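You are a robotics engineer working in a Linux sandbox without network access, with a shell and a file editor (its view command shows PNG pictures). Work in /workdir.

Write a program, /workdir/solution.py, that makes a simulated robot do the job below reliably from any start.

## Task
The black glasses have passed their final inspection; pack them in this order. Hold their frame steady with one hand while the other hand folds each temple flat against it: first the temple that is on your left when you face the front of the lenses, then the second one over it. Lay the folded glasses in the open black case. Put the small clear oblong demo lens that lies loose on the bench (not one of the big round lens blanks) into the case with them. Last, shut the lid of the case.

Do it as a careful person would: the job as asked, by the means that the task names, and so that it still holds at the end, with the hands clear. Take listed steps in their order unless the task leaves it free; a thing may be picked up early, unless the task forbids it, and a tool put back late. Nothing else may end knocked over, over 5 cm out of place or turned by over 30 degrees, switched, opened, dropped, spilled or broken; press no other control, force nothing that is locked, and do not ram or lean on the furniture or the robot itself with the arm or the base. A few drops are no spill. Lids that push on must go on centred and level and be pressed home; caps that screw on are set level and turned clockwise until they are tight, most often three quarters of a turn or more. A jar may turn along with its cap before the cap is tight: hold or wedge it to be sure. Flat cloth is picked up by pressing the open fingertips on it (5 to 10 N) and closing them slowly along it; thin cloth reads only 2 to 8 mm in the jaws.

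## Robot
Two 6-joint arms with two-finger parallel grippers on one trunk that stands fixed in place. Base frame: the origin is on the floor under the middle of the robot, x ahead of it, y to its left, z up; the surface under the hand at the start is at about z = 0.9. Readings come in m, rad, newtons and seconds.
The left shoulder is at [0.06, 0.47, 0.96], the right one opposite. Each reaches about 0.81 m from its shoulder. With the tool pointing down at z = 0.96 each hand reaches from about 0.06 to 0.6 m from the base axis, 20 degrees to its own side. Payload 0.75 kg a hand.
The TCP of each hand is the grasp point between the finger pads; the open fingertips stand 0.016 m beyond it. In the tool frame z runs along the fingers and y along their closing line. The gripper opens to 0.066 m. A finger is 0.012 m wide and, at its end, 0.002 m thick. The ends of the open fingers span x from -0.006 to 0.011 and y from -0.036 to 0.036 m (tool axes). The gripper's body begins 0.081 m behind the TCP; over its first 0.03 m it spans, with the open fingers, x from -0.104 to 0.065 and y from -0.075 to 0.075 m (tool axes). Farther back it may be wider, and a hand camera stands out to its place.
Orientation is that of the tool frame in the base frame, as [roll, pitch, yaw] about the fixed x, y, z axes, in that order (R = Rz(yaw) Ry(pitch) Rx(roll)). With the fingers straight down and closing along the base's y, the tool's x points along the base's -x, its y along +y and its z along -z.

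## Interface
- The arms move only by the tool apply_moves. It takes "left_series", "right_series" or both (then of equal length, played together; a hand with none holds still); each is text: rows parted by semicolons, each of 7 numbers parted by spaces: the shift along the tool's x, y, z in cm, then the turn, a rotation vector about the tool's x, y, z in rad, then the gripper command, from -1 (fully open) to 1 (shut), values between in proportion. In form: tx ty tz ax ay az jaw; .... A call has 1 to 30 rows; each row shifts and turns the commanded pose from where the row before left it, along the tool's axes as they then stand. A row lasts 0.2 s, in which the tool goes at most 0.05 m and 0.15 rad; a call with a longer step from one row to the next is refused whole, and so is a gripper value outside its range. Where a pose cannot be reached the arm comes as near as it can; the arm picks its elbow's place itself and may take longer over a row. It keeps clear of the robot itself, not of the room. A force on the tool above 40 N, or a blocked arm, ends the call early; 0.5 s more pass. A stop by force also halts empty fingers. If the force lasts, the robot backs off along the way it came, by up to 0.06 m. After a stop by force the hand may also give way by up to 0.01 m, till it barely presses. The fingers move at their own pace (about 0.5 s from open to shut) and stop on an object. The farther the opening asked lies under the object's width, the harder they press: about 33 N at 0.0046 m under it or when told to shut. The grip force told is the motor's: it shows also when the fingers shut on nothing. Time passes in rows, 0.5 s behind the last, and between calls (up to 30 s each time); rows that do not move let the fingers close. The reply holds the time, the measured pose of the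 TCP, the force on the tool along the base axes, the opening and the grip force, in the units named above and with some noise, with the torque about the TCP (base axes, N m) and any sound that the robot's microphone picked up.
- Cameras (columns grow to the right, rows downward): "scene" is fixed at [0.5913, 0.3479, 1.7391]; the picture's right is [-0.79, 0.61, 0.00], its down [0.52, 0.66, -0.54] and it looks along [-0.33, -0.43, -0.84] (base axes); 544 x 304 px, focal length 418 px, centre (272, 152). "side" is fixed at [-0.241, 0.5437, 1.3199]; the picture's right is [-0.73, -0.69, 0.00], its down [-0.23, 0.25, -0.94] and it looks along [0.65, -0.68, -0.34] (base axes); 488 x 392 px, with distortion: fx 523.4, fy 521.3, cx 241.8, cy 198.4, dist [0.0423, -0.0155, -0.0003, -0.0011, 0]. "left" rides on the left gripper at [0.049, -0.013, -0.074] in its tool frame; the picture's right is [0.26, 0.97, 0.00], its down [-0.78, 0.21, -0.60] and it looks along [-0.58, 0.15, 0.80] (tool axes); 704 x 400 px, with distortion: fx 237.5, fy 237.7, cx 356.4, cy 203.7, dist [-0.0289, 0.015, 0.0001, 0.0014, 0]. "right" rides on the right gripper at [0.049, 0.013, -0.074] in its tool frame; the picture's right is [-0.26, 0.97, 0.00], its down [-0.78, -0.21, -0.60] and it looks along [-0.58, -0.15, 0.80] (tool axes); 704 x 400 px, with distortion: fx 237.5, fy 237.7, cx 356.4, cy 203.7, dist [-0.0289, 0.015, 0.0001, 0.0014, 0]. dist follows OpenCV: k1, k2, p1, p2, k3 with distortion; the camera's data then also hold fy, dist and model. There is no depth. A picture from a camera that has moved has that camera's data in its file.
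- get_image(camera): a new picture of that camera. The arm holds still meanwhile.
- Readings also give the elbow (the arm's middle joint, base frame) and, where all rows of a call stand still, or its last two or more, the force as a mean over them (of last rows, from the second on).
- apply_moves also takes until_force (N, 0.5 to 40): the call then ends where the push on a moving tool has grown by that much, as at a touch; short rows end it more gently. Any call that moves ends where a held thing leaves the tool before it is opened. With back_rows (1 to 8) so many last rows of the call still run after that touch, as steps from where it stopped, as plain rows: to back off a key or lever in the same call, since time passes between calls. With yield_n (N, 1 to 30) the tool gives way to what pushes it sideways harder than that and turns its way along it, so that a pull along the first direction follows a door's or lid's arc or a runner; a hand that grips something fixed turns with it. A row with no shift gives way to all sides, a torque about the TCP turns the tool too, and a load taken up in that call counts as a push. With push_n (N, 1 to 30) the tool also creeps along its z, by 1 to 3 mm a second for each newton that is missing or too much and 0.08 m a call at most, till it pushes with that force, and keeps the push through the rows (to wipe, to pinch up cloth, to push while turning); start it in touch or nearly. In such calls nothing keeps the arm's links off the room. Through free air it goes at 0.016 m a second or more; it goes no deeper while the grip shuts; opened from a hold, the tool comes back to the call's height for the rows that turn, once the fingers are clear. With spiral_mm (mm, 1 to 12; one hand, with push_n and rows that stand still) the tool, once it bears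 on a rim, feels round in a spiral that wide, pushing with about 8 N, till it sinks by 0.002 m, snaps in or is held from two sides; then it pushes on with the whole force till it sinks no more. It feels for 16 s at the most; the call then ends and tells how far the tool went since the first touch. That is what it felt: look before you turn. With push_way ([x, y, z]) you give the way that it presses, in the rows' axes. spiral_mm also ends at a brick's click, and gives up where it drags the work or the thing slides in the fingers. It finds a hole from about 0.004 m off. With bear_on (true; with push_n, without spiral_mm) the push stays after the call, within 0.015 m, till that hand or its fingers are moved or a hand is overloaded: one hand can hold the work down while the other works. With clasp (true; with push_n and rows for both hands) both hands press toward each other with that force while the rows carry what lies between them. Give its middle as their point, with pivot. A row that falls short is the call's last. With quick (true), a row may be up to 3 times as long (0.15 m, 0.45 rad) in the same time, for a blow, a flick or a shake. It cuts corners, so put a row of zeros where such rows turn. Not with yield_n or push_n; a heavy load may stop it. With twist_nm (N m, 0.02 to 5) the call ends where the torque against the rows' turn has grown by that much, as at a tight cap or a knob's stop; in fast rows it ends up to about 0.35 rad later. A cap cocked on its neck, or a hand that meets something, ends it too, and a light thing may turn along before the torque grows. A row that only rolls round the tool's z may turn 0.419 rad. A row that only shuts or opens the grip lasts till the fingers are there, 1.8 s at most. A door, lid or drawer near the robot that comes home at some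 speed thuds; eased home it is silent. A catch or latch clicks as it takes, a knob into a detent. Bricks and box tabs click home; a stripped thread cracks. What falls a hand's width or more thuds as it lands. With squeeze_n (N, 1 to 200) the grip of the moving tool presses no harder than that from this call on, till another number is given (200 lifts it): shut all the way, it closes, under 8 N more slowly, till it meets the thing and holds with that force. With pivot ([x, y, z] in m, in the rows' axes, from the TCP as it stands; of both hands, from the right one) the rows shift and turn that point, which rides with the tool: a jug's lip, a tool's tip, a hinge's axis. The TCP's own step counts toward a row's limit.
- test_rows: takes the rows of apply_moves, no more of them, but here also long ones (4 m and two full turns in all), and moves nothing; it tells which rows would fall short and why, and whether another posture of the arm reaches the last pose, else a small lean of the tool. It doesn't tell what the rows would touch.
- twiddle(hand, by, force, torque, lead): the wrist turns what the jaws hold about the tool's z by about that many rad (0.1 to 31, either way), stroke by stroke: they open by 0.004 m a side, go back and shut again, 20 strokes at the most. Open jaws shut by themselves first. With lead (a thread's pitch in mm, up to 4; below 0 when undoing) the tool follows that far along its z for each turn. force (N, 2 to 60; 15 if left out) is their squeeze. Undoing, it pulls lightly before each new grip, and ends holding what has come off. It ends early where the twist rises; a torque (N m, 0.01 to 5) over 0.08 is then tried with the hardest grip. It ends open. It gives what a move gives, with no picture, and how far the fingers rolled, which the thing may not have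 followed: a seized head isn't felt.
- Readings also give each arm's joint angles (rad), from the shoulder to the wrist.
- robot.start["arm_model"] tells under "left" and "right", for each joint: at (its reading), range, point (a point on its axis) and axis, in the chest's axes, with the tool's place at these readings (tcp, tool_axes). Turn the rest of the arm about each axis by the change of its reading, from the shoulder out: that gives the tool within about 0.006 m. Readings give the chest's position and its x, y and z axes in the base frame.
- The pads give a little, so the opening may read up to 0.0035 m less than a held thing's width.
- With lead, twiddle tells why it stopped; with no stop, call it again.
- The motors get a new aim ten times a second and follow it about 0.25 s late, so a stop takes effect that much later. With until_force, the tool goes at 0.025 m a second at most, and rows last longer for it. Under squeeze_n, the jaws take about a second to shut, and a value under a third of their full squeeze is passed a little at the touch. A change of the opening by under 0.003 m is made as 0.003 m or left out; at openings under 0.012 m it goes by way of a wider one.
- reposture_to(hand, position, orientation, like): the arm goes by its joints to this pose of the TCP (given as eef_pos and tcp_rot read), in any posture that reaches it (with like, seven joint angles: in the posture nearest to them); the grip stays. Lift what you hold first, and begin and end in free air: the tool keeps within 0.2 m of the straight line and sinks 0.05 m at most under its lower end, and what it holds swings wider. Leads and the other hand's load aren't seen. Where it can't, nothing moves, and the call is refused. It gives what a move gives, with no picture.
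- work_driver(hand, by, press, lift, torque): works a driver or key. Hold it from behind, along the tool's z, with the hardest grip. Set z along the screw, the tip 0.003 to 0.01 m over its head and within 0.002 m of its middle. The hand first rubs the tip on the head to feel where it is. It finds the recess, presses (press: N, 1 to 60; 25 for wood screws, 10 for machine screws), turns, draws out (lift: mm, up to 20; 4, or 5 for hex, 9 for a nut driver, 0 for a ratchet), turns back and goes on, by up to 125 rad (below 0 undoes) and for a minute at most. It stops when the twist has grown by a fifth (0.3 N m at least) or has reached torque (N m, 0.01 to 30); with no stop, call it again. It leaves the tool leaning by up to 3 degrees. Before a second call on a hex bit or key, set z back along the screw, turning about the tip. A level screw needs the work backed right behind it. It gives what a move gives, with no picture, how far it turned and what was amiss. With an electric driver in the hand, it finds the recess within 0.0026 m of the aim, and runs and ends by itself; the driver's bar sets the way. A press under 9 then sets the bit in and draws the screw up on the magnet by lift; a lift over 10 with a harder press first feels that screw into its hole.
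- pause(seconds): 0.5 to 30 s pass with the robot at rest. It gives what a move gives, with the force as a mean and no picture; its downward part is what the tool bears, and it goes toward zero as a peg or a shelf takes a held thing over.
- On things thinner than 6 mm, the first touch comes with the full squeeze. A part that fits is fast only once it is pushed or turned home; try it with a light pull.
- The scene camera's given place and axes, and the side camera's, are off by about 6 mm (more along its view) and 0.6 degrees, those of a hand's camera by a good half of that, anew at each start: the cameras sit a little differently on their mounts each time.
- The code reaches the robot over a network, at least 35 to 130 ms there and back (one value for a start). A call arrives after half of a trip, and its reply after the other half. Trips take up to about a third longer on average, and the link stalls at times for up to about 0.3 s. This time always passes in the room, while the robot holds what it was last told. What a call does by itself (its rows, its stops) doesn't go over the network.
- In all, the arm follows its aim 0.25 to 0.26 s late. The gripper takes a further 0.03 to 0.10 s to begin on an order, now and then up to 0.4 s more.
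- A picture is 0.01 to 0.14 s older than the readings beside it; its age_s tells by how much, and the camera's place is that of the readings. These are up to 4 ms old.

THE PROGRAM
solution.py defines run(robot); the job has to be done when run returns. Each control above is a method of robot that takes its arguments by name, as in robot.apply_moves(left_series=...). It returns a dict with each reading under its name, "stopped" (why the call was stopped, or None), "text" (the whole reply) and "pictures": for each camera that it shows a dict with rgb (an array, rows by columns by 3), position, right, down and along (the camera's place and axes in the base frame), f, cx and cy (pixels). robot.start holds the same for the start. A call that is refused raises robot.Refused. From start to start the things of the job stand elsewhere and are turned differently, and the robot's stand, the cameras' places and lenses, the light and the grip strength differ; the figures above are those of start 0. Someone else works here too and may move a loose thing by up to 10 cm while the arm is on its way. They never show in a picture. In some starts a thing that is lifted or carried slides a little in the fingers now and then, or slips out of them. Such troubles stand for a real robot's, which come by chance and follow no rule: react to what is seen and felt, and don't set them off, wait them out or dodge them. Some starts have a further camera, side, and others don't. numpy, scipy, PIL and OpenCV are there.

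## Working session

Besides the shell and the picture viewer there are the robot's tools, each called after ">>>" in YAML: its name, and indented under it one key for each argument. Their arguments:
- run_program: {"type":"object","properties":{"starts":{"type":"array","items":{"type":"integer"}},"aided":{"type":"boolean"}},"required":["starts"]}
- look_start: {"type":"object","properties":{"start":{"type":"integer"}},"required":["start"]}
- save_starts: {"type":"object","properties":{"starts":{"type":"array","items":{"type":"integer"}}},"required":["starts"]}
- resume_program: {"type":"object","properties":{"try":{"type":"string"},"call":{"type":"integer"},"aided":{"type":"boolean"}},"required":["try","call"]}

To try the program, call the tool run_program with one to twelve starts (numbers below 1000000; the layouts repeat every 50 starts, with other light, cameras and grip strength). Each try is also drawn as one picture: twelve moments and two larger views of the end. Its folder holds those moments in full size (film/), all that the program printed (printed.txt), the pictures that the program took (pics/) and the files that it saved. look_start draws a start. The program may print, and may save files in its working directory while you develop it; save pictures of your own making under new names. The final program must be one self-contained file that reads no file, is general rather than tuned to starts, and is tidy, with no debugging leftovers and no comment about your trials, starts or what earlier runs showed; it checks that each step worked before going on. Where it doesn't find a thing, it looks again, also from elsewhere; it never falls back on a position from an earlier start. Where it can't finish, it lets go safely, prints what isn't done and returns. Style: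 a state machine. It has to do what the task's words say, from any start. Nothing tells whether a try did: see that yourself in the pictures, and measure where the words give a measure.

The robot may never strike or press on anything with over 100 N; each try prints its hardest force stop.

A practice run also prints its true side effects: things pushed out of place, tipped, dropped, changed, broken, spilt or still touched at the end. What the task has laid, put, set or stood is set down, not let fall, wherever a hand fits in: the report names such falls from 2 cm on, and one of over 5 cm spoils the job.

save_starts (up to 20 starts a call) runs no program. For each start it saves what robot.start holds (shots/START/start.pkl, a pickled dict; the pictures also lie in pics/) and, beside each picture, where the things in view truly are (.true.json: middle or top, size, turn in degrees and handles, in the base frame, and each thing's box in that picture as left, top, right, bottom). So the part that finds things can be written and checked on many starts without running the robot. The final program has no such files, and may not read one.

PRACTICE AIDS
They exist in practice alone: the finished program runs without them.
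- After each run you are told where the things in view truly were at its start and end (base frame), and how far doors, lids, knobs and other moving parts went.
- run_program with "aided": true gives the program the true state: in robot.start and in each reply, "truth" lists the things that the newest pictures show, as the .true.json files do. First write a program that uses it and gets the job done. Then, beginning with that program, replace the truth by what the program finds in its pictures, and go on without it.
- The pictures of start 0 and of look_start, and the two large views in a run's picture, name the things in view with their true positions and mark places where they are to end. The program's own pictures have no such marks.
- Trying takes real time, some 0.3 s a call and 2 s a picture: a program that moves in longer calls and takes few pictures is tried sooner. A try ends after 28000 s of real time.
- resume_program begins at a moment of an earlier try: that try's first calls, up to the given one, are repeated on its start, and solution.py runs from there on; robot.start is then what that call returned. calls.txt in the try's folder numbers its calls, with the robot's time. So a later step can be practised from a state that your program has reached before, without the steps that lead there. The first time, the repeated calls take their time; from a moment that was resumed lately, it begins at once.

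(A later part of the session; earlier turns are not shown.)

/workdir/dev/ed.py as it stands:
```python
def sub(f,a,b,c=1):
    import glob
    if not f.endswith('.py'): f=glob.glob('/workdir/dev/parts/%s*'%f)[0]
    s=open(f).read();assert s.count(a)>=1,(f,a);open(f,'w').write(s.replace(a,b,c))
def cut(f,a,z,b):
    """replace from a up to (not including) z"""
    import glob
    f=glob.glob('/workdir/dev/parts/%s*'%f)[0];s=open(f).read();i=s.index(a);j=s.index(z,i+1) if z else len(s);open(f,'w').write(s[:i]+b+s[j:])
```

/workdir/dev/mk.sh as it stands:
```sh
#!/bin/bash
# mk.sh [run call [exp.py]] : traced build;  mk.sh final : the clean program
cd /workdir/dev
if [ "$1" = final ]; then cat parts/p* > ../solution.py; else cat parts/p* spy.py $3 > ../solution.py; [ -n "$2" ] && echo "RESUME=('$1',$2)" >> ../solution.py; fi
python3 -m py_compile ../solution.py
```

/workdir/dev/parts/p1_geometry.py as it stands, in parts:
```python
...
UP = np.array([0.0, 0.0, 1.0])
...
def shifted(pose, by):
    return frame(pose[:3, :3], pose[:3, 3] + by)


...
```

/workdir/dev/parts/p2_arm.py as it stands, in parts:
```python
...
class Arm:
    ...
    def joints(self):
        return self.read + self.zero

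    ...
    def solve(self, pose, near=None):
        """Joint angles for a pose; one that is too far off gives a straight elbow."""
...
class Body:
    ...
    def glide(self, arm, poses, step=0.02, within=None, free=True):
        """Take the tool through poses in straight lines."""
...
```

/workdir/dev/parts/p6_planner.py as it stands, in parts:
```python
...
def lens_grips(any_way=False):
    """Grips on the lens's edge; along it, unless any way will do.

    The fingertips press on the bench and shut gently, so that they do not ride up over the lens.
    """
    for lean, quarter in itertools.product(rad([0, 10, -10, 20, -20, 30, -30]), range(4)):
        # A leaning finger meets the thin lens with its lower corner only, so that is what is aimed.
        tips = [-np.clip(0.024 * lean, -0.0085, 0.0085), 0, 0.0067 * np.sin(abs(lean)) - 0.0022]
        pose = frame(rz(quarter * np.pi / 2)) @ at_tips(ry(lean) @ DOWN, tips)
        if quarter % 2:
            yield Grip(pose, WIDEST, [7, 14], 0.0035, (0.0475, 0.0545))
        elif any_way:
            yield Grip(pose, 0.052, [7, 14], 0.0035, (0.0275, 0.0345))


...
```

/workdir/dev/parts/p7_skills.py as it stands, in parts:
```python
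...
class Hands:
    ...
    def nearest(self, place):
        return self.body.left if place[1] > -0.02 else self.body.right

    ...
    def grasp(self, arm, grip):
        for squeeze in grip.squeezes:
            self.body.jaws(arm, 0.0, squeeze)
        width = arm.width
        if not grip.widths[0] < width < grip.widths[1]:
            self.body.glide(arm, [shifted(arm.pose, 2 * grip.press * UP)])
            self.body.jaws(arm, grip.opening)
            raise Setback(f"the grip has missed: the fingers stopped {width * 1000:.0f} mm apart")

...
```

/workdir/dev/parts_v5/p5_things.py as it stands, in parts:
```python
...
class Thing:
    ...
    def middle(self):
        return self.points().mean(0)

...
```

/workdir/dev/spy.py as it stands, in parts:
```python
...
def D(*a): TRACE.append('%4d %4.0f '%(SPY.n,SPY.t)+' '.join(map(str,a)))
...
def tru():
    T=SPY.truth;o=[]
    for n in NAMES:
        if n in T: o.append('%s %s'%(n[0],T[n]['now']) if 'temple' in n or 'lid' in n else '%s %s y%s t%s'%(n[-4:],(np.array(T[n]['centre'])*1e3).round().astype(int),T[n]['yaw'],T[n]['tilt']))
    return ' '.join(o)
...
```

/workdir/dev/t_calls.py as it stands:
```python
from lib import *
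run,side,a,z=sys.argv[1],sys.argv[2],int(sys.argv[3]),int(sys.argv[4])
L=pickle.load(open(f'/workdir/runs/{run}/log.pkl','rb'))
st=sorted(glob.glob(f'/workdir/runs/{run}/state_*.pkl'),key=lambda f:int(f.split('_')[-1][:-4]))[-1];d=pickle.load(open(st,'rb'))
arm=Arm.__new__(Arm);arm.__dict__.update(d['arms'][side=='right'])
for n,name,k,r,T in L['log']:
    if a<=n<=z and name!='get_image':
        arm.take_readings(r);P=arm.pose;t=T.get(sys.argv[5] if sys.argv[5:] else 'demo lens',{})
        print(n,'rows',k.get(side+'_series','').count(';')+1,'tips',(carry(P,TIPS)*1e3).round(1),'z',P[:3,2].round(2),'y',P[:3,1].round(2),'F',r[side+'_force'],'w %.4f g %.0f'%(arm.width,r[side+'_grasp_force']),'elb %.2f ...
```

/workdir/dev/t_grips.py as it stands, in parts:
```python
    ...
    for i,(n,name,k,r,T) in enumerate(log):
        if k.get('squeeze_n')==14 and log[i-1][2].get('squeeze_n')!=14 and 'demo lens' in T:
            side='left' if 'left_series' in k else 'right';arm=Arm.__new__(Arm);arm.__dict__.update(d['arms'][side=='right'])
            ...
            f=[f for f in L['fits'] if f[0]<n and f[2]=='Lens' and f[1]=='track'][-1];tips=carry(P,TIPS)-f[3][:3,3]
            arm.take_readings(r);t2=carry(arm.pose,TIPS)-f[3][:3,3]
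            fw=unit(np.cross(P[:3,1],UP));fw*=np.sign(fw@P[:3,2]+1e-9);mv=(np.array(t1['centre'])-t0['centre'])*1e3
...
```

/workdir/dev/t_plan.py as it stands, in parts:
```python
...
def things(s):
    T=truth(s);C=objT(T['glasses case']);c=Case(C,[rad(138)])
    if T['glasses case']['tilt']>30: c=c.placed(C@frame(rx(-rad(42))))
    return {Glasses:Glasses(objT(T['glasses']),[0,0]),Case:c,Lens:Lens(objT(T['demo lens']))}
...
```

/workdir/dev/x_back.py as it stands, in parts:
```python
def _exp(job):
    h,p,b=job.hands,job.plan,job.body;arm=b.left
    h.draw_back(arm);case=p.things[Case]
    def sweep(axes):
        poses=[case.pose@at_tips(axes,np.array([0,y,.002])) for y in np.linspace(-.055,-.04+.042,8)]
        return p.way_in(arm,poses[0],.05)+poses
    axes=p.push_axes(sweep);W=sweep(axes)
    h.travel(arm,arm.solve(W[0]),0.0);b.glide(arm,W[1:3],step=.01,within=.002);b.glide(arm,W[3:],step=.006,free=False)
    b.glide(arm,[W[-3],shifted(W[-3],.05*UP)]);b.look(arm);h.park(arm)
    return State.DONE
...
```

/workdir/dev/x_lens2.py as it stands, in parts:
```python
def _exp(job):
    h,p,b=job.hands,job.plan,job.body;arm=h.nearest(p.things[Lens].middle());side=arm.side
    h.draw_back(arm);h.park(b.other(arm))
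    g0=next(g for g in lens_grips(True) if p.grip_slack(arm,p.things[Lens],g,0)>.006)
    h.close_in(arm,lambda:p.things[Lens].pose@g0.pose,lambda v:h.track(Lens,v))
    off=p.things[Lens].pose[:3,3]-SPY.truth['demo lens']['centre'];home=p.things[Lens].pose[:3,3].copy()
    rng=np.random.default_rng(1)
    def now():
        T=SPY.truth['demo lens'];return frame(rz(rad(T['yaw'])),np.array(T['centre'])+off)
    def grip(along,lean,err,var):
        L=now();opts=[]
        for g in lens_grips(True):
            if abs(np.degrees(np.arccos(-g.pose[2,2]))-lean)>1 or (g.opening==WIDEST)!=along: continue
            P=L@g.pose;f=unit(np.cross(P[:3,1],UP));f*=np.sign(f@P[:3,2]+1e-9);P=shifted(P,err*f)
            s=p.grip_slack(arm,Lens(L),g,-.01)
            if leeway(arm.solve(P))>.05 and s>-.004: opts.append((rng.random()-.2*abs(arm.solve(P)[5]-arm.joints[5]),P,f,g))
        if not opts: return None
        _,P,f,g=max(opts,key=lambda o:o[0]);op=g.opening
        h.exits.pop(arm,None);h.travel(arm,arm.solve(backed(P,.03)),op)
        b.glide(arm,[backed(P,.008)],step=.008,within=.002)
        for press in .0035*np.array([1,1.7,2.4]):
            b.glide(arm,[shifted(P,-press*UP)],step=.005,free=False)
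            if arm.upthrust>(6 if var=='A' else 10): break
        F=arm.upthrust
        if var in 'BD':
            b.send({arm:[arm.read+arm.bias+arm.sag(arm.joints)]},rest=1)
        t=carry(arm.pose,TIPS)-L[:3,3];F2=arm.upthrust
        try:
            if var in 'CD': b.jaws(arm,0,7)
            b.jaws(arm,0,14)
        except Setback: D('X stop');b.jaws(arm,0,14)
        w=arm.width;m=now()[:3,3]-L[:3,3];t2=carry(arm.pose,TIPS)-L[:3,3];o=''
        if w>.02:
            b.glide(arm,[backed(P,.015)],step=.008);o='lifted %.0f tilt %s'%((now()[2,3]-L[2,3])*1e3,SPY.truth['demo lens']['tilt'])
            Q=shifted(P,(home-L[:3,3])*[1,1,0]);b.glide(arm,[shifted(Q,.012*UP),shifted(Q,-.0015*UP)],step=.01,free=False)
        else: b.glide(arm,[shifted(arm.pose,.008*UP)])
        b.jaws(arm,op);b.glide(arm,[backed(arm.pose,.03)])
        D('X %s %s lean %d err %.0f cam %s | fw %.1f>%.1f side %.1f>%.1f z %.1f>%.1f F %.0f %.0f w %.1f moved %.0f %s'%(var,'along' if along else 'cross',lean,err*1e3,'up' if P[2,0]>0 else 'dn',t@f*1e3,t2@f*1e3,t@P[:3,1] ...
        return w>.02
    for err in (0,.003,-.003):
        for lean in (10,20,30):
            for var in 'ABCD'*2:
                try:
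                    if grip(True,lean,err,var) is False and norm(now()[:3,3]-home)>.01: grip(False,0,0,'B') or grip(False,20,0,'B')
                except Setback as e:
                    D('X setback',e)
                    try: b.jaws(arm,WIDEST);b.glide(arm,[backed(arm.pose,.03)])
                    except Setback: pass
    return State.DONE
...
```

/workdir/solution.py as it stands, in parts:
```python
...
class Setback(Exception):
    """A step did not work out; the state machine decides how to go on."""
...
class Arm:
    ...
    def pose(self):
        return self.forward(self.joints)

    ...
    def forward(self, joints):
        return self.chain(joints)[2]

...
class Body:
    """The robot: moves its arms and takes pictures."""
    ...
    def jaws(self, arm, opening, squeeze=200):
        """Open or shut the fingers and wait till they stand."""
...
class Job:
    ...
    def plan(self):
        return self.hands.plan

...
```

```bash
cd /workdir/dev; python3 t_calls.py 032_start81 right 88 99;  python3 t_calls.py 032_start88 left 144 151; sed -i "s/k.get('squeeze_n')==14 and log\[i-1\]\[2\].get('squeeze_n')!=14/k.get('squeeze_n')==7 and log[i-1][2].get('squeeze_n')!=7/; s/arm.take_readings(r);t2=/j=i\n            while log[j+1][2].get('squeeze_n') in(7,14): j+=1\n            r=log[j][3];t1=log[j+1][4]['demo lens'];arm.take_readings(r);t2=/" t_grips.py; python3 t_grips.py 031 | cut -c5-
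```

```text
89 rows 4 tips [ 294.7 -252.1  907.5] z [ 0.  0. -1.] y [-0.8  -0.6  -0.01] F [-0.3, 0.9, 6.3] w 0.0522 g 0 elb 2.07 [ 299. -251.  902.] -53.0 0
90 rows 2 tips [ 296.1 -249.3  907.4] z [-0.01  0.01 -1.  ] y [-0.8 -0.6  0. ] F [-9.0, -7.4, -1.8] w 0.0522 g 0 elb 2.05 [ 299. -251.  902.] -53.0 0
91 rows 4 tips [ 297.2 -250.6  900.8] z [ 0.    0.01 -1.  ] y [-0.8  -0.59 -0.01] F [2.7, 2.3, 24.1] w 0.0525 g 2 elb 2.08 [ 299. -251.  902.] -53.0 0
92 rows 2 tips [ 295.8 -251.8  900.7] z [ 0.  0. -1.] y [-0.8  -0.59 -0.  ] F [-0.8, 0.4, 23.5] w 0.0485 g 5 elb 2.08 [ 299. -251.  902.] -53.0 0
93 rows 2 tips [ 295.7 -251.9  900.7] z [ 0.  0. -1.] y [-0.8  -0.59 -0.  ] F [-1.9, -0.7, 23.4] w 0.0485 g 4 elb 2.08 [ 299. -251.  902.] -53.0 0
94 rows 2 tips [ 295.4 -252.1  900.7] z [ 0.  0. -1.] y [-0.8  -0.59 -0.  ] F [-3.6, -3.4, 24.2] w 0.0459 g 11 elb 2.08 [ 299. -251.  902.] -53.0 0
95 rows 2 tips [ 295.4 -252.1  900.7] z [ 0.  0. -1.] y [-0.81 -0.59 -0.  ] F [-4.5, -3.6, 27.6] w 0.0425 g 9 elb 2.08 [ 299. -251.  902.] -53.0 0
96 rows 2 tips [ 295.4 -252.2  900.7] z [ 0.  0. -1.] y [-0.81 -0.59 -0.  ] F [-6.4, -4.2, 20.3] w 0.0392 g 9 elb 2.08 [ 299. -251.  902.] -53.0 0
97 rows 2 tips [ 295.5 -252.1  900.7] z [ 0.  0. -1.] y [-0.81 -0.59 -0.  ] F [-4.8, -2.8, 20.3] w 0.0355 g 10 elb 2.08 [ 299. -251.  902.] -53.0 0
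98 rows 2 tips [ 296.3 -253.2  908. ] z [ 0.01 -0.01 -1.  ] y [-0.81 -0.59 -0.  ] F [1.3, 0.9, -10.2] w 0.0311 g 12 elb 2.07 [ 299. -253.  909.] -53.0 0
99 rows 2 tips [ 296.  -253.4  908.5] z [ 0.01 -0.01 -1.  ] y [-0.81 -0.59 -0.  ] F [1.5, 1.0, -9.7] w 0.0522 g 0 elb 2.06 [ 299. -253.  902.] -53.0 0
145 rows 4 tips [415.2   0.5 909.2] z [ 0.06 -0.15 -0.99] y [-0.94 -0.35 -0.  ] F [2.3, -2.7, 6.0] w 0.0656 g 0 elb 0.84 [418.   3. 902.] -159.0 0
146 rows 4 tips [416.4  -0.2 903.9] z [ 0.06 -0.15 -0.99] y [-0.93 -0.37 -0.  ] F [4.7, -5.1, 14.7] w 0.0653 g 0 elb 0.84 [418.   3. 902.] -159.0 0
147 rows 2 tips [417.   -1.  903.9] z [ 0.07 -0.16 -0.99] y [-0.93 -0.36 -0.  ] F [-10.6, 13.7, 3.6] w 0.0501 g 5 elb 0.84 [423.  -9. 903.] -158.0 2
148 rows 2 tips [417.   -1.1 903.9] z [ 0.07 -0.16 -0.99] y [-0.93 -0.36 -0.  ] F [-10.3, 12.8, 3.7] w 0.0501 g 6 elb 0.84 [423.  -9. 903.] -158.0 2
149 rows 2 tips [416.9  -1.3 904. ] z [ 0.07 -0.16 -0.99] y [-0.93 -0.36 -0.  ] F [-6.0, 7.1, 7.2] w 0.0493 g 12 elb 0.84 [423.  -9. 903.] -158.0 2
150 rows 4 tips [414.6   2.4 935.3] z [ 0.07 -0.16 -0.99] y [-0.93 -0.37 -0.  ] F [3.9, -5.3, -5.7] w 0.0298 g 0 elb 0.79 [424.  -9. 902.] -158.0 0
```

```bash
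cd /workdir/dev; python3 - <<'E'
from ed import *
sub('p6','tips = [-np.clip(0.024 * lean, -0.0085, 0.0085), 0,','tips = [-0.0068 * np.sign(lean), 0,')
sub('p7','''        width = arm.width
        if not grip.widths[0] < width < grip.widths[1]:
            self.body.glide(arm, [shifted(arm.pose, 2 * grip.press * UP)])
''','''        if grip.press:  # the bench brakes the fingers
            self.body.glide(arm, [shifted(arm.pose, 2 * grip.press * UP)])
        width = arm.width
        if not grip.widths[0] < width < grip.widths[1]:
''')
E
python3 - <<'E'
s=open('/workdir/dev/x_lens2.py').read()
s=s.replace("for press in .0035*np.array([1,1.7,2.4]):","for press in .0035*np.array([1,1.7,2.4,3.1]):").replace("(6 if var=='A' else 10)","11")
s=s.replace("""    for err in (0,.003,-.003):
        for lean in (10,20,30):
            for var in 'ABCD'*2:""","""    for err in (0,.003,-.003,.006,-.006):
        for lean in (10,20):
            for var in 'C'*6:""").replace("grip(False,0,0,'B') or grip(False,20,0,'B')","grip(False,0,0,'C') or grip(False,10,0,'C') or grip(False,20,0,'C')")
s=s.replace("arm=h.nearest(p.things[Lens].middle())","arm=b.left")
s=s.replace("opts.append((rng.random()-.2*abs(arm.solve(P)[5]-arm.joints[5]),P,f,g))","opts.append((rng.random(),P,f,g))")
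open('/workdir/dev/x_lens2.py','w').write(s)
E
./mk.sh 032_start88 139 x_lens2.py
```

```text
(no output)
```

>>> resume_program:
  try: "032_start88"
  call: 139
  aided: true

```text
start 88: the program ran to its end; ended at 1239 s after 630 calls; force stops 0; side effects: none; picture: runs/034_start88/film.png
truly, at the start (base frame, m): glasses middle [0.456, -0.127, 0.918], turned -107.0 degrees; left temple middle [0.544, -0.081, 0.907], turned to 0.0 degrees (shut 0.0, open 89.0); right temple middle [0.504, -0.215, 0.907], turned to 0.0 degrees (shut 0.0, open 89.0); black glasses case top [0.556, 0.182, 0.903], turned -163.0 degrees; demo lens middle [0.517, -0.291, 0.902], turned -158.0 degrees; glasses case middle [0.557, 0.18, 0.915], turned -163.0 degrees; black case lid middle [0.579, 0.108, 0.946], turned to 138.0 degrees (shut 0.0, open 138.0); paper towel middle [0.567, 0.54, 0.902], its own corners [[0.483, 0.653, 0.904], [0.474, 0.435, 0.901], [0.651, 0.427, 0.9], [0.66, 0.646, 0.9]], 100% lying open; edger window middle [0.721, 0.547, 1.207], slid to -0.0 (shut 0.0, open 0.2)
truly, at the end (base frame, m): glasses middle [0.555, 0.168, 0.921], turned 17.0 degrees; left temple middle [0.55, 0.177, 0.91], turned to 89.0 degrees (shut 0.0, open 89.0); right temple middle [0.553, 0.182, 0.91], turned to 85.2 degrees (shut 0.0, open 89.0); black glasses case top [0.556, 0.182, 0.903], turned -163.0 degrees; demo lens middle [0.418, 0.002, 0.902], turned -145.0 degrees; glasses case middle [0.557, 0.18, 0.915], turned -163.0 degrees; black case lid middle [0.579, 0.108, 0.946], turned to 138.0 degrees (shut 0.0, open 138.0); lens envelope middle [0.648, -0.078, 0.9], turned -92.0 degrees; lens spray middle [0.67, 0.014, 0.938], turned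 -90.0 degrees; spray button middle [0.67, 0.014, 0.982], slid to -0.0 (shut 0.0, open 0.005); lens envelope middle [0.647, -0.17, 0.9], turned -92.0 degrees; rinse bottle middle [0.756, -0.05, 0.97], turned -82.0 degrees; lens cloth middle [0.462, -0.675, 0.901], its own corners [[0.45, -0.601, 0.903], [0.398, -0.715, 0.902], [0.473, -0.747, 0.903], [0.522, -0.634, 0.9]], 97% lying open; used lens block middle [0.834, -0.108, 0.904], turned -90.0 degrees; pliers middle [0.733, -0.272, 0.905], turned -106.0 degrees; backing strip middle [0.734, -0.296, 0.9], turned -94.0 degrees
truly, parts that move: left temple turns from 0 (shut) to 89 (open) degrees: 0 at the start, 0 to 89 on the way, 89 at the end; right temple turns from 0 (shut) to 89 (open) degrees: 0 at the start, 0 to 85.2 on the way, 85.2 at the end; black case lid turns from 0 (shut) to 138 (open) degrees: 138 at the start, 138 to 138 on the way, 138 at the end; edger window slides from 0 (shut) to 200 (open) mm: -0 at the start, -0 to -0 on the way, -0 at the end; spray button slides from 0 (shut) to 5 (open) mm: -0 at the start, -0 to -0 on the way, -0 at the end; pliers handle turns from 0 (shut) to 30 (open) degrees: 0 at the start, 0 to 0 on the way, 0 at the end
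```

```bash
cd /workdir/dev; grep " X " /workdir/runs/034_start88/trace.txt | cut -c15-150 | sed -E 's/ side [^ ]+//; s/ F ([0-9]+) [0-9]+/ F \1/; s/ tilt [0-9]+//; s/ lifted [0-9]+/ ok/'
```

```text
along lean 10 err 0 cam dn | fw 6.9>7.7 z -0.0>-0.0 F 16 w 51.2 moved 0 ok
along lean 10 err 0 cam dn | fw 7.0>7.1 z -0.2>-0.2 F 17 w 51.2 moved 0 ok
along lean 10 err 0 cam dn | fw 6.5>7.4 z -0.3>-0.2 F 18 w 51.2 moved 1 ok
along lean 10 err 0 cam up | fw 6.6>6.9 z -0.3>-0.2 F 16 w 51.2 moved -0 ok
along lean 10 err 0 cam up | fw 6.0>8.5 z -0.6>-0.2 F 17 w 51.4 moved 2 ok
along lean 10 err 0 cam up | fw 6.2>6.8 z -0.1>-0.1 F 12 w 51.4 moved -0 ok
along lean 20 err 0 cam dn | fw 6.0>7.2 z 1.0>0.9 F 13 w 51.2 moved 2 ok
along lean 20 err 0 cam dn | fw 7.6>7.7 z 1.1>1.1 F 14 w 51.4 moved 0 ok
along lean 20 err 0 cam dn | fw 6.1>7.6 z 0.8>1.0 F 12 w 51.4 moved 1 ok
along lean 20 err 0 cam dn | fw 6.6>7.7 z 0.8>1.0 F 18 w 51.4 moved 0 ok
along lean 20 err 0 cam up | fw 6.1>6.5 z 0.7>0.9 F 12 w 51.2 moved 1 ok
along lean 20 err 0 cam dn | fw 8.1>8.7 z 0.9>0.8 F 14 w 51.0 moved -0 ok
along lean 10 err 3 cam up | fw 9.2>10.6 z -0.5>-0.5 F 17 w 50.4 moved 1 ok
along lean 10 err 3 cam up | fw 10.2>10.6 z -0.4>-0.1 F 16 w 49.9 moved 0 ok
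along lean 10 err 3 cam dn | fw 9.3>10.7 z -0.2>-0.1 F 19 w 50.4 moved 1 ok
along lean 10 err 3 cam up | fw 9.3>9.1 z -0.2>-0.2 F 15 w 50.4 moved -1 ok
along lean 10 err 3 cam dn | fw 9.2>9.4 z -0.1>0.0 F 12 w 50.6 moved -0 ok
along lean 10 err 3 cam dn | fw 9.5>10.3 z -0.1>-0.3 F 17 w 50.6 moved -0 ok
along lean 20 err 3 cam dn | fw 8.0>9.8 z 0.7>1.1 F 15 w 50.9 moved 1 ok
along lean 20 err 3 cam up | fw 9.7>10.8 z 1.1>0.7 F 12 w 50.1 moved 1 ok
along lean 20 err 3 cam dn | fw 8.6>10.0 z 0.9>1.0 F 14 w 50.6 moved -0 ok
along lean 20 err 3 cam up | fw 8.5>9.4 z 0.8>0.9 F 13 w 50.6 moved 0 ok
along lean 20 err 3 cam up | fw 9.0>11.1 z 0.7>0.8 F 14 w 49.9 moved 0 ok
along lean 20 err 3 cam dn | fw 10.4>10.4 z 1.2>1.1 F 14 w 50.2 moved -0 ok
along lean 10 err -3 cam dn | fw 3.5>3.7 z -0.1>-0.0 F 14 w 50.9 moved 6 ok
along lean 10 err -3 cam dn | fw 3.6>4.3 z -0.2>-0.3 F 16 w 51.0 moved 6 ok
along lean 10 err -3 cam dn | fw 3.2>4.3 z -0.4>-0.1 F 18 w 51.0 moved 6 ok
along lean 10 err -3 cam up | fw 4.6>5.1 z -0.0>-0.2 F 14 w 51.2 moved 0 ok
along lean 10 err -3 cam dn | fw 2.2>5.1 z -0.2>1.2 F 13 w 0.0 moved 18 
along lean 20 err -3 cam up | fw 5.4>6.2 z 0.8>0.8 F 16 w 51.2 moved 0 ok
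along lean 20 err -3 cam up | fw 5.5>5.6 z 0.6>0.8 F 15 w 51.2 moved 0 ok
along lean 20 err -3 cam dn | fw 5.4>5.6 z 1.1>1.6 F 12 w 0.0 moved 16 
along lean 20 err -3 cam up | fw 2.6>3.6 z 0.6>1.1 F 12 w 51.0 moved 1 ok
along lean 20 err -3 cam dn | fw 5.6>6.0 z 1.0>1.0 F 16 w 0.0 moved 18 
along lean 20 err -3 cam dn | fw 7.3>6.8 z 1.0>1.1 F 14 w 51.2 moved -0 ok
along lean 10 err 6 cam dn | fw 13.6>14.7 z -0.4>0.0 F 15 w 48.6 moved -1 ok
along lean 10 err 6 cam dn | fw 12.7>12.8 z -0.0>-0.1 F 17 w 49.8 moved 0 ok
along lean 20 err 6 cam dn | fw 10.8>12.0 z 0.8>1.2 F 15 w 49.8 moved -0 ok
along lean 20 err 6 cam dn | fw 11.9>12.0 z 1.1>1.0 F 12 w 49.6 moved -0 ok
along lean 20 err 6 cam dn | fw 12.0>13.4 z 0.9>0.8 F 13 w 49.4 moved 1 ok
along lean 20 err 6 cam dn | fw 10.8>12.1 z 1.0>1.1 F 13 w 49.8 moved -0 ok
along lean 20 err 6 cam dn | fw 12.4>14.8 z 0.8>0.9 F 12 w 49.1 moved 1 ok
along lean 20 err 6 cam dn | fw 13.5>14.2 z 0.8>1.0 F 12 w 48.8 moved -1 ok
along lean 10 err -6 cam dn | fw 0.9>2.9 z -0.3>-0.1 F 17 w 50.9 moved 3 ok
along lean 10 err -6 cam dn | fw 1.4>3.3 z -0.0>0.7 F 12 w 0.3 moved 18 
along lean 20 err -6 cam dn | fw 2.8>3.4 z 0.9>0.8 F 14 w 50.9 moved 3 ok
along lean 20 err -6 cam dn | fw 0.6>1.8 z 0.8>0.8 F 13 w 50.9 moved 2 ok
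along lean 20 err -6 cam dn | fw -1.4>2.0 z 0.8>3.3 F 16 w 18.7 moved 8 
along lean 20 err -6 cam dn | fw -0.3>1.6 z 1.1>0.9 F 18 w 0.0 moved 14 
along lean 20 err -6 cam dn | fw -0.9>1.2 z 1.1>0.9 F 12 w 0.0 moved 14 
along lean 20 err -6 cam dn | fw 0.1>1.8 z 1.2>1.1 F 12 w 50.9 moved 1 ok
```

```bash
cd /workdir/dev; python3 - <<'E'
from ed import *
sub('p6','tips = [-0.0068 * np.sign(lean), 0,','tips = [-0.0085 * np.sign(lean), 0,')
E
cat parts/p4_room.py; sed -n 40,130p parts/p1_geometry.py
```

```text
# ---------------------------------------------------------------- the bench and what stands on it

BENCH = 0.9


def yellowness(view):
    rgb = cv2.GaussianBlur(view.rgb.astype(np.float32), (0, 0), 1.5) + 4
    return np.log(rgb[..., 0] / rgb[..., 2])


def floor_plan(xs, ys, z):
    """A grid of points at one height."""
    return np.stack(np.meshgrid(xs, ys, [z], indexing="ij"), -1)[:, :, 0]


def ground_gap(points, things):
    """How far each point is from the nearest of some things, seen from above."""
    outlines = np.vstack([np.full((1, 3), 9.0)] + [thing.points() for thing in things])
    return cKDTree(outlines[:, :2]).query(points[..., :2])[0]


class Room:
    """A height map: space is free where a camera has looked through it at the bare bench."""

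    CELL, TALL = 0.01, 0.32
    XS, YS = np.arange(0.05, 0.85, CELL), np.arange(-0.7, 0.7, CELL)

    def __init__(self, views):
        self.plan = floor_plan(self.XS, self.YS, BENCH)
        work = self.plan[(np.abs(self.plan[..., 0] - 0.38) < 0.12) & (np.abs(self.plan[..., 1]) < 0.4)]
        self.shade = {}
        for arm in {view.arm for view in views}:
            seen = np.hstack([[sample(view.layer(cue), view.project(work)) for cue in (yellowness, green)]
                              for view in views if view.arm is arm])
            seen = seen[:, seen[1] > 0.6 * np.nanpercentile(seen[1], 80)]
            self.shade[arm] = np.percentile(seen[0], 60), np.median(seen[1])
        self.margin = 0.012  # how far the hands stay from what is on the map
        self.carved = np.full(self.plan.shape[:2], self.TALL)
        self.carve(views)
        self.edge = self.XS[np.argmax((self.carved[:, np.abs(self.YS) < 0.25] == 0).mean(1) > 0.5)]
        self.leave_out([])

    def carve(self, views):
        for view, z in itertools.product(views, np.arange(0, self.TALL, self.CELL)):
            higher = self.carved > z
            points = self.plan[higher] + z * UP
            free = (sample(view.layer(self.bare), view.project(points)) > 0.99) & (view.depth(points) > 0.02)
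            self.carved[higher] = np.where(free, z, self.carved[higher])

    def bare(self, view):
        """1 where the picture shows the bench itself."""
        yellow, light = self.shade[view.arm]
        like = (np.abs(yellowness(view) - yellow - 0.01) < 0.075) & (green(view) > 0.4 * light)
        return cv2.erode(like.astype(np.uint8), np.ones((5, 5), np.uint8))

    def bare_share(self, view, points):
        """The share of these points at which a view shows the bench instead."""
        shown = sample(view.layer(self.bare), view.project(points[view.sees(points)]))
        return shown.sum() / (len(shown) + 1)

    def leave_out(self, things):
        """Take things whose shape is known off the map, and work out the distances to the rest."""
        for thing in things:
            off = ground_gap(self.plan, [thing])
            under = ndimage.binary_fill_holes(off < 0.01)
            self.carved[under | (off < 0.025) & (self.carved < 0.13)] = 0
        self.height = ndimage.grey_closing(ndimage.grey_opening(self.carved, 2), 3)
        self.height[self.XS < self.edge + 0.05] = 0
        solid = self.height[..., None] > np.arange(0.015, 0.45, self.CELL)
        self.distance = ndimage.distance_transform_edt(~solid, self.CELL)

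    def clearance(self, balls):
        """How far each ball is from what stands on the bench, beyond the margin."""
        cells = (balls[:, :3] - [self.XS[0], self.YS[0], BENCH + 0.015]) / self.CELL
        return ndimage.map_coordinates(self.distance, cells.T, order=1, mode="nearest") - balls[:, 3] - self.margin

    def bears(self, points):
        """Whether there is empty bench under all these points."""
        i, j = np.round((points[:, :2] - [self.XS[0], self.YS[0]]) / self.CELL).astype(int).T
        return points[:, 0].min() > self.edge + 0.025 and self.height[i, j].max() < 0.015
    return np.array([[1, 0, 0], [0, c, -s], [0, s, c]])


def ry(a):
    c, s = np.cos(a), np.sin(a)
    return np.array([[c, 0, s], [0, 1, 0], [-s, 0, c]])


def rz(a):
    c, s = np.cos(a), np.sin(a)
    return np.array([[c, -s, 0], [s, c, 0], [0, 0, 1]])


def turn(vector):
    return cv2.Rodrigues(np.array(vector, float))[0]


def turn_of(axes):
    return Rotation.from_matrix(axes[:3, :3]).as_rotvec()


def frame(axes=np.eye(3), origin=(0, 0, 0)):
    pose = np.eye(4)
    pose[:3, :3], pose[:3, 3] = axes, origin
    return pose


def inverse(pose):
    return frame(pose[:3, :3].T, -pose[:3, :3].T @ pose[:3, 3])


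def carry(pose, points):
    """Points given in a frame, in the axes that the frame itself is given in."""
    return np.asarray(points) @ pose[:3, :3].T + pose[:3, 3]


def shifted(pose, by):
    return frame(pose[:3, :3], pose[:3, 3] + by)


def backed(pose, by):
    """A tool pose drawn back along the fingers."""
    return shifted(pose, -by * pose[:3, 2])


def about(axes, point):
    """The turn by these axes round a point."""
    return frame(axes, point - axes @ point)


def apart(a, b):
    """Distance and angle between two poses."""
    return norm(a[:3, 3] - b[:3, 3]), norm(turn_of(a[:3, :3].T @ b[:3, :3]))


def between(a, b, share):
    """The pose that lies some share of the way from a to b."""
    spin = turn_of(a[:3, :3].T @ b[:3, :3])
    return frame(a[:3, :3] @ turn(spin * share), a[:3, 3] + (b[:3, 3] - a[:3, 3]) * share)


def straight(a, b, step, angle=0.1):
    """Poses on the straight way from a (left out) to b."""
    distance, swing = apart(a, b)
    count = int(max(1, np.ceil(distance / step), np.ceil(swing / angle)))
    return [between(a, b, share) for share in np.arange(1, count + 1) / count]


def unit(vectors):
    return vectors / np.maximum(norm(vectors, axis=-1, keepdims=True), 1e-12)


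def wrap(angle):
    return (angle + np.pi) % (2 * np.pi) - np.pi


def heading(pose):
    return np.arctan2(pose[1, 0], pose[0, 0])


def curve(knots, count, closed=False):
    """Evenly spaced points on a smooth curve through knots given in millimetres."""
    knots = np.array(knots + knots[:1] if closed else knots, float) / 1000
    spline = CubicSpline(np.linspace(0, 1, len(knots)), knots,
                         bc_type="periodic" if closed else "natural")
    dense = spline(np.linspace(0, 1, 400))
    run = np.r_[0, np.cumsum(norm(np.diff(dense, axis=0), axis=1))]
    at = np.linspace(0, run[-1], count, endpoint=not closed)
    return np.column_stack([np.interp(at, run, column) for column in dense.T])
```

```bash
cd /workdir/dev; cat > x_drop.py <<'E'
DROP=dict(kind=Lens,state='STOW_LENS',n=None,done=False)
_follow=Body.follow
def _f(s,paths,free=True,rest=1):
    job=DROP.get('job')
    if job and not DROP['done'] and DROP.get('now')==DROP['state']:
        for arm,path in paths.items():
            if type(job.plan.held.get(arm)) is DROP['kind']:
                if DROP['n'] is None: DROP['rng']=np.random.default_rng(int(abs(job.plan.things[Case].pose[0,3])*1e7));DROP['n']=int(DROP['rng'].integers(2,14))
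                case=job.plan.things[Case].middle()
                for k,j in enumerate(path):
                    P=arm.forward(j)
                    if norm((P[:3,3]-case)[:2])<.12: DROP['n']-=1
                    if DROP['n']<=0:
                        DROP['done']=True;_follow(s,{arm:path[:k+1]},False,0)
                        s.jaws(arm,arm.width+.014);s.jaws(arm,0.0);D('INJECT at',(arm.pose[:3,3]*1e3).round(),tru())
                        raise Setback('injected drop')
    _follow(s,paths,free,rest)
Body.follow=_f
for _n in ('stow_lens','stow_glasses','fold_first','recover'):
    def _w(f=getattr(Job,_n),n=_n):
        def g(job): DROP['job']=job;DROP['now']=n.upper();return f(job)
        return g
    setattr(Job,_n,_w())
E
cat parts/p* spy.py x_drop.py > ../solution.py; python3 -m py_compile ../solution.py
```

```text
(no output)
```

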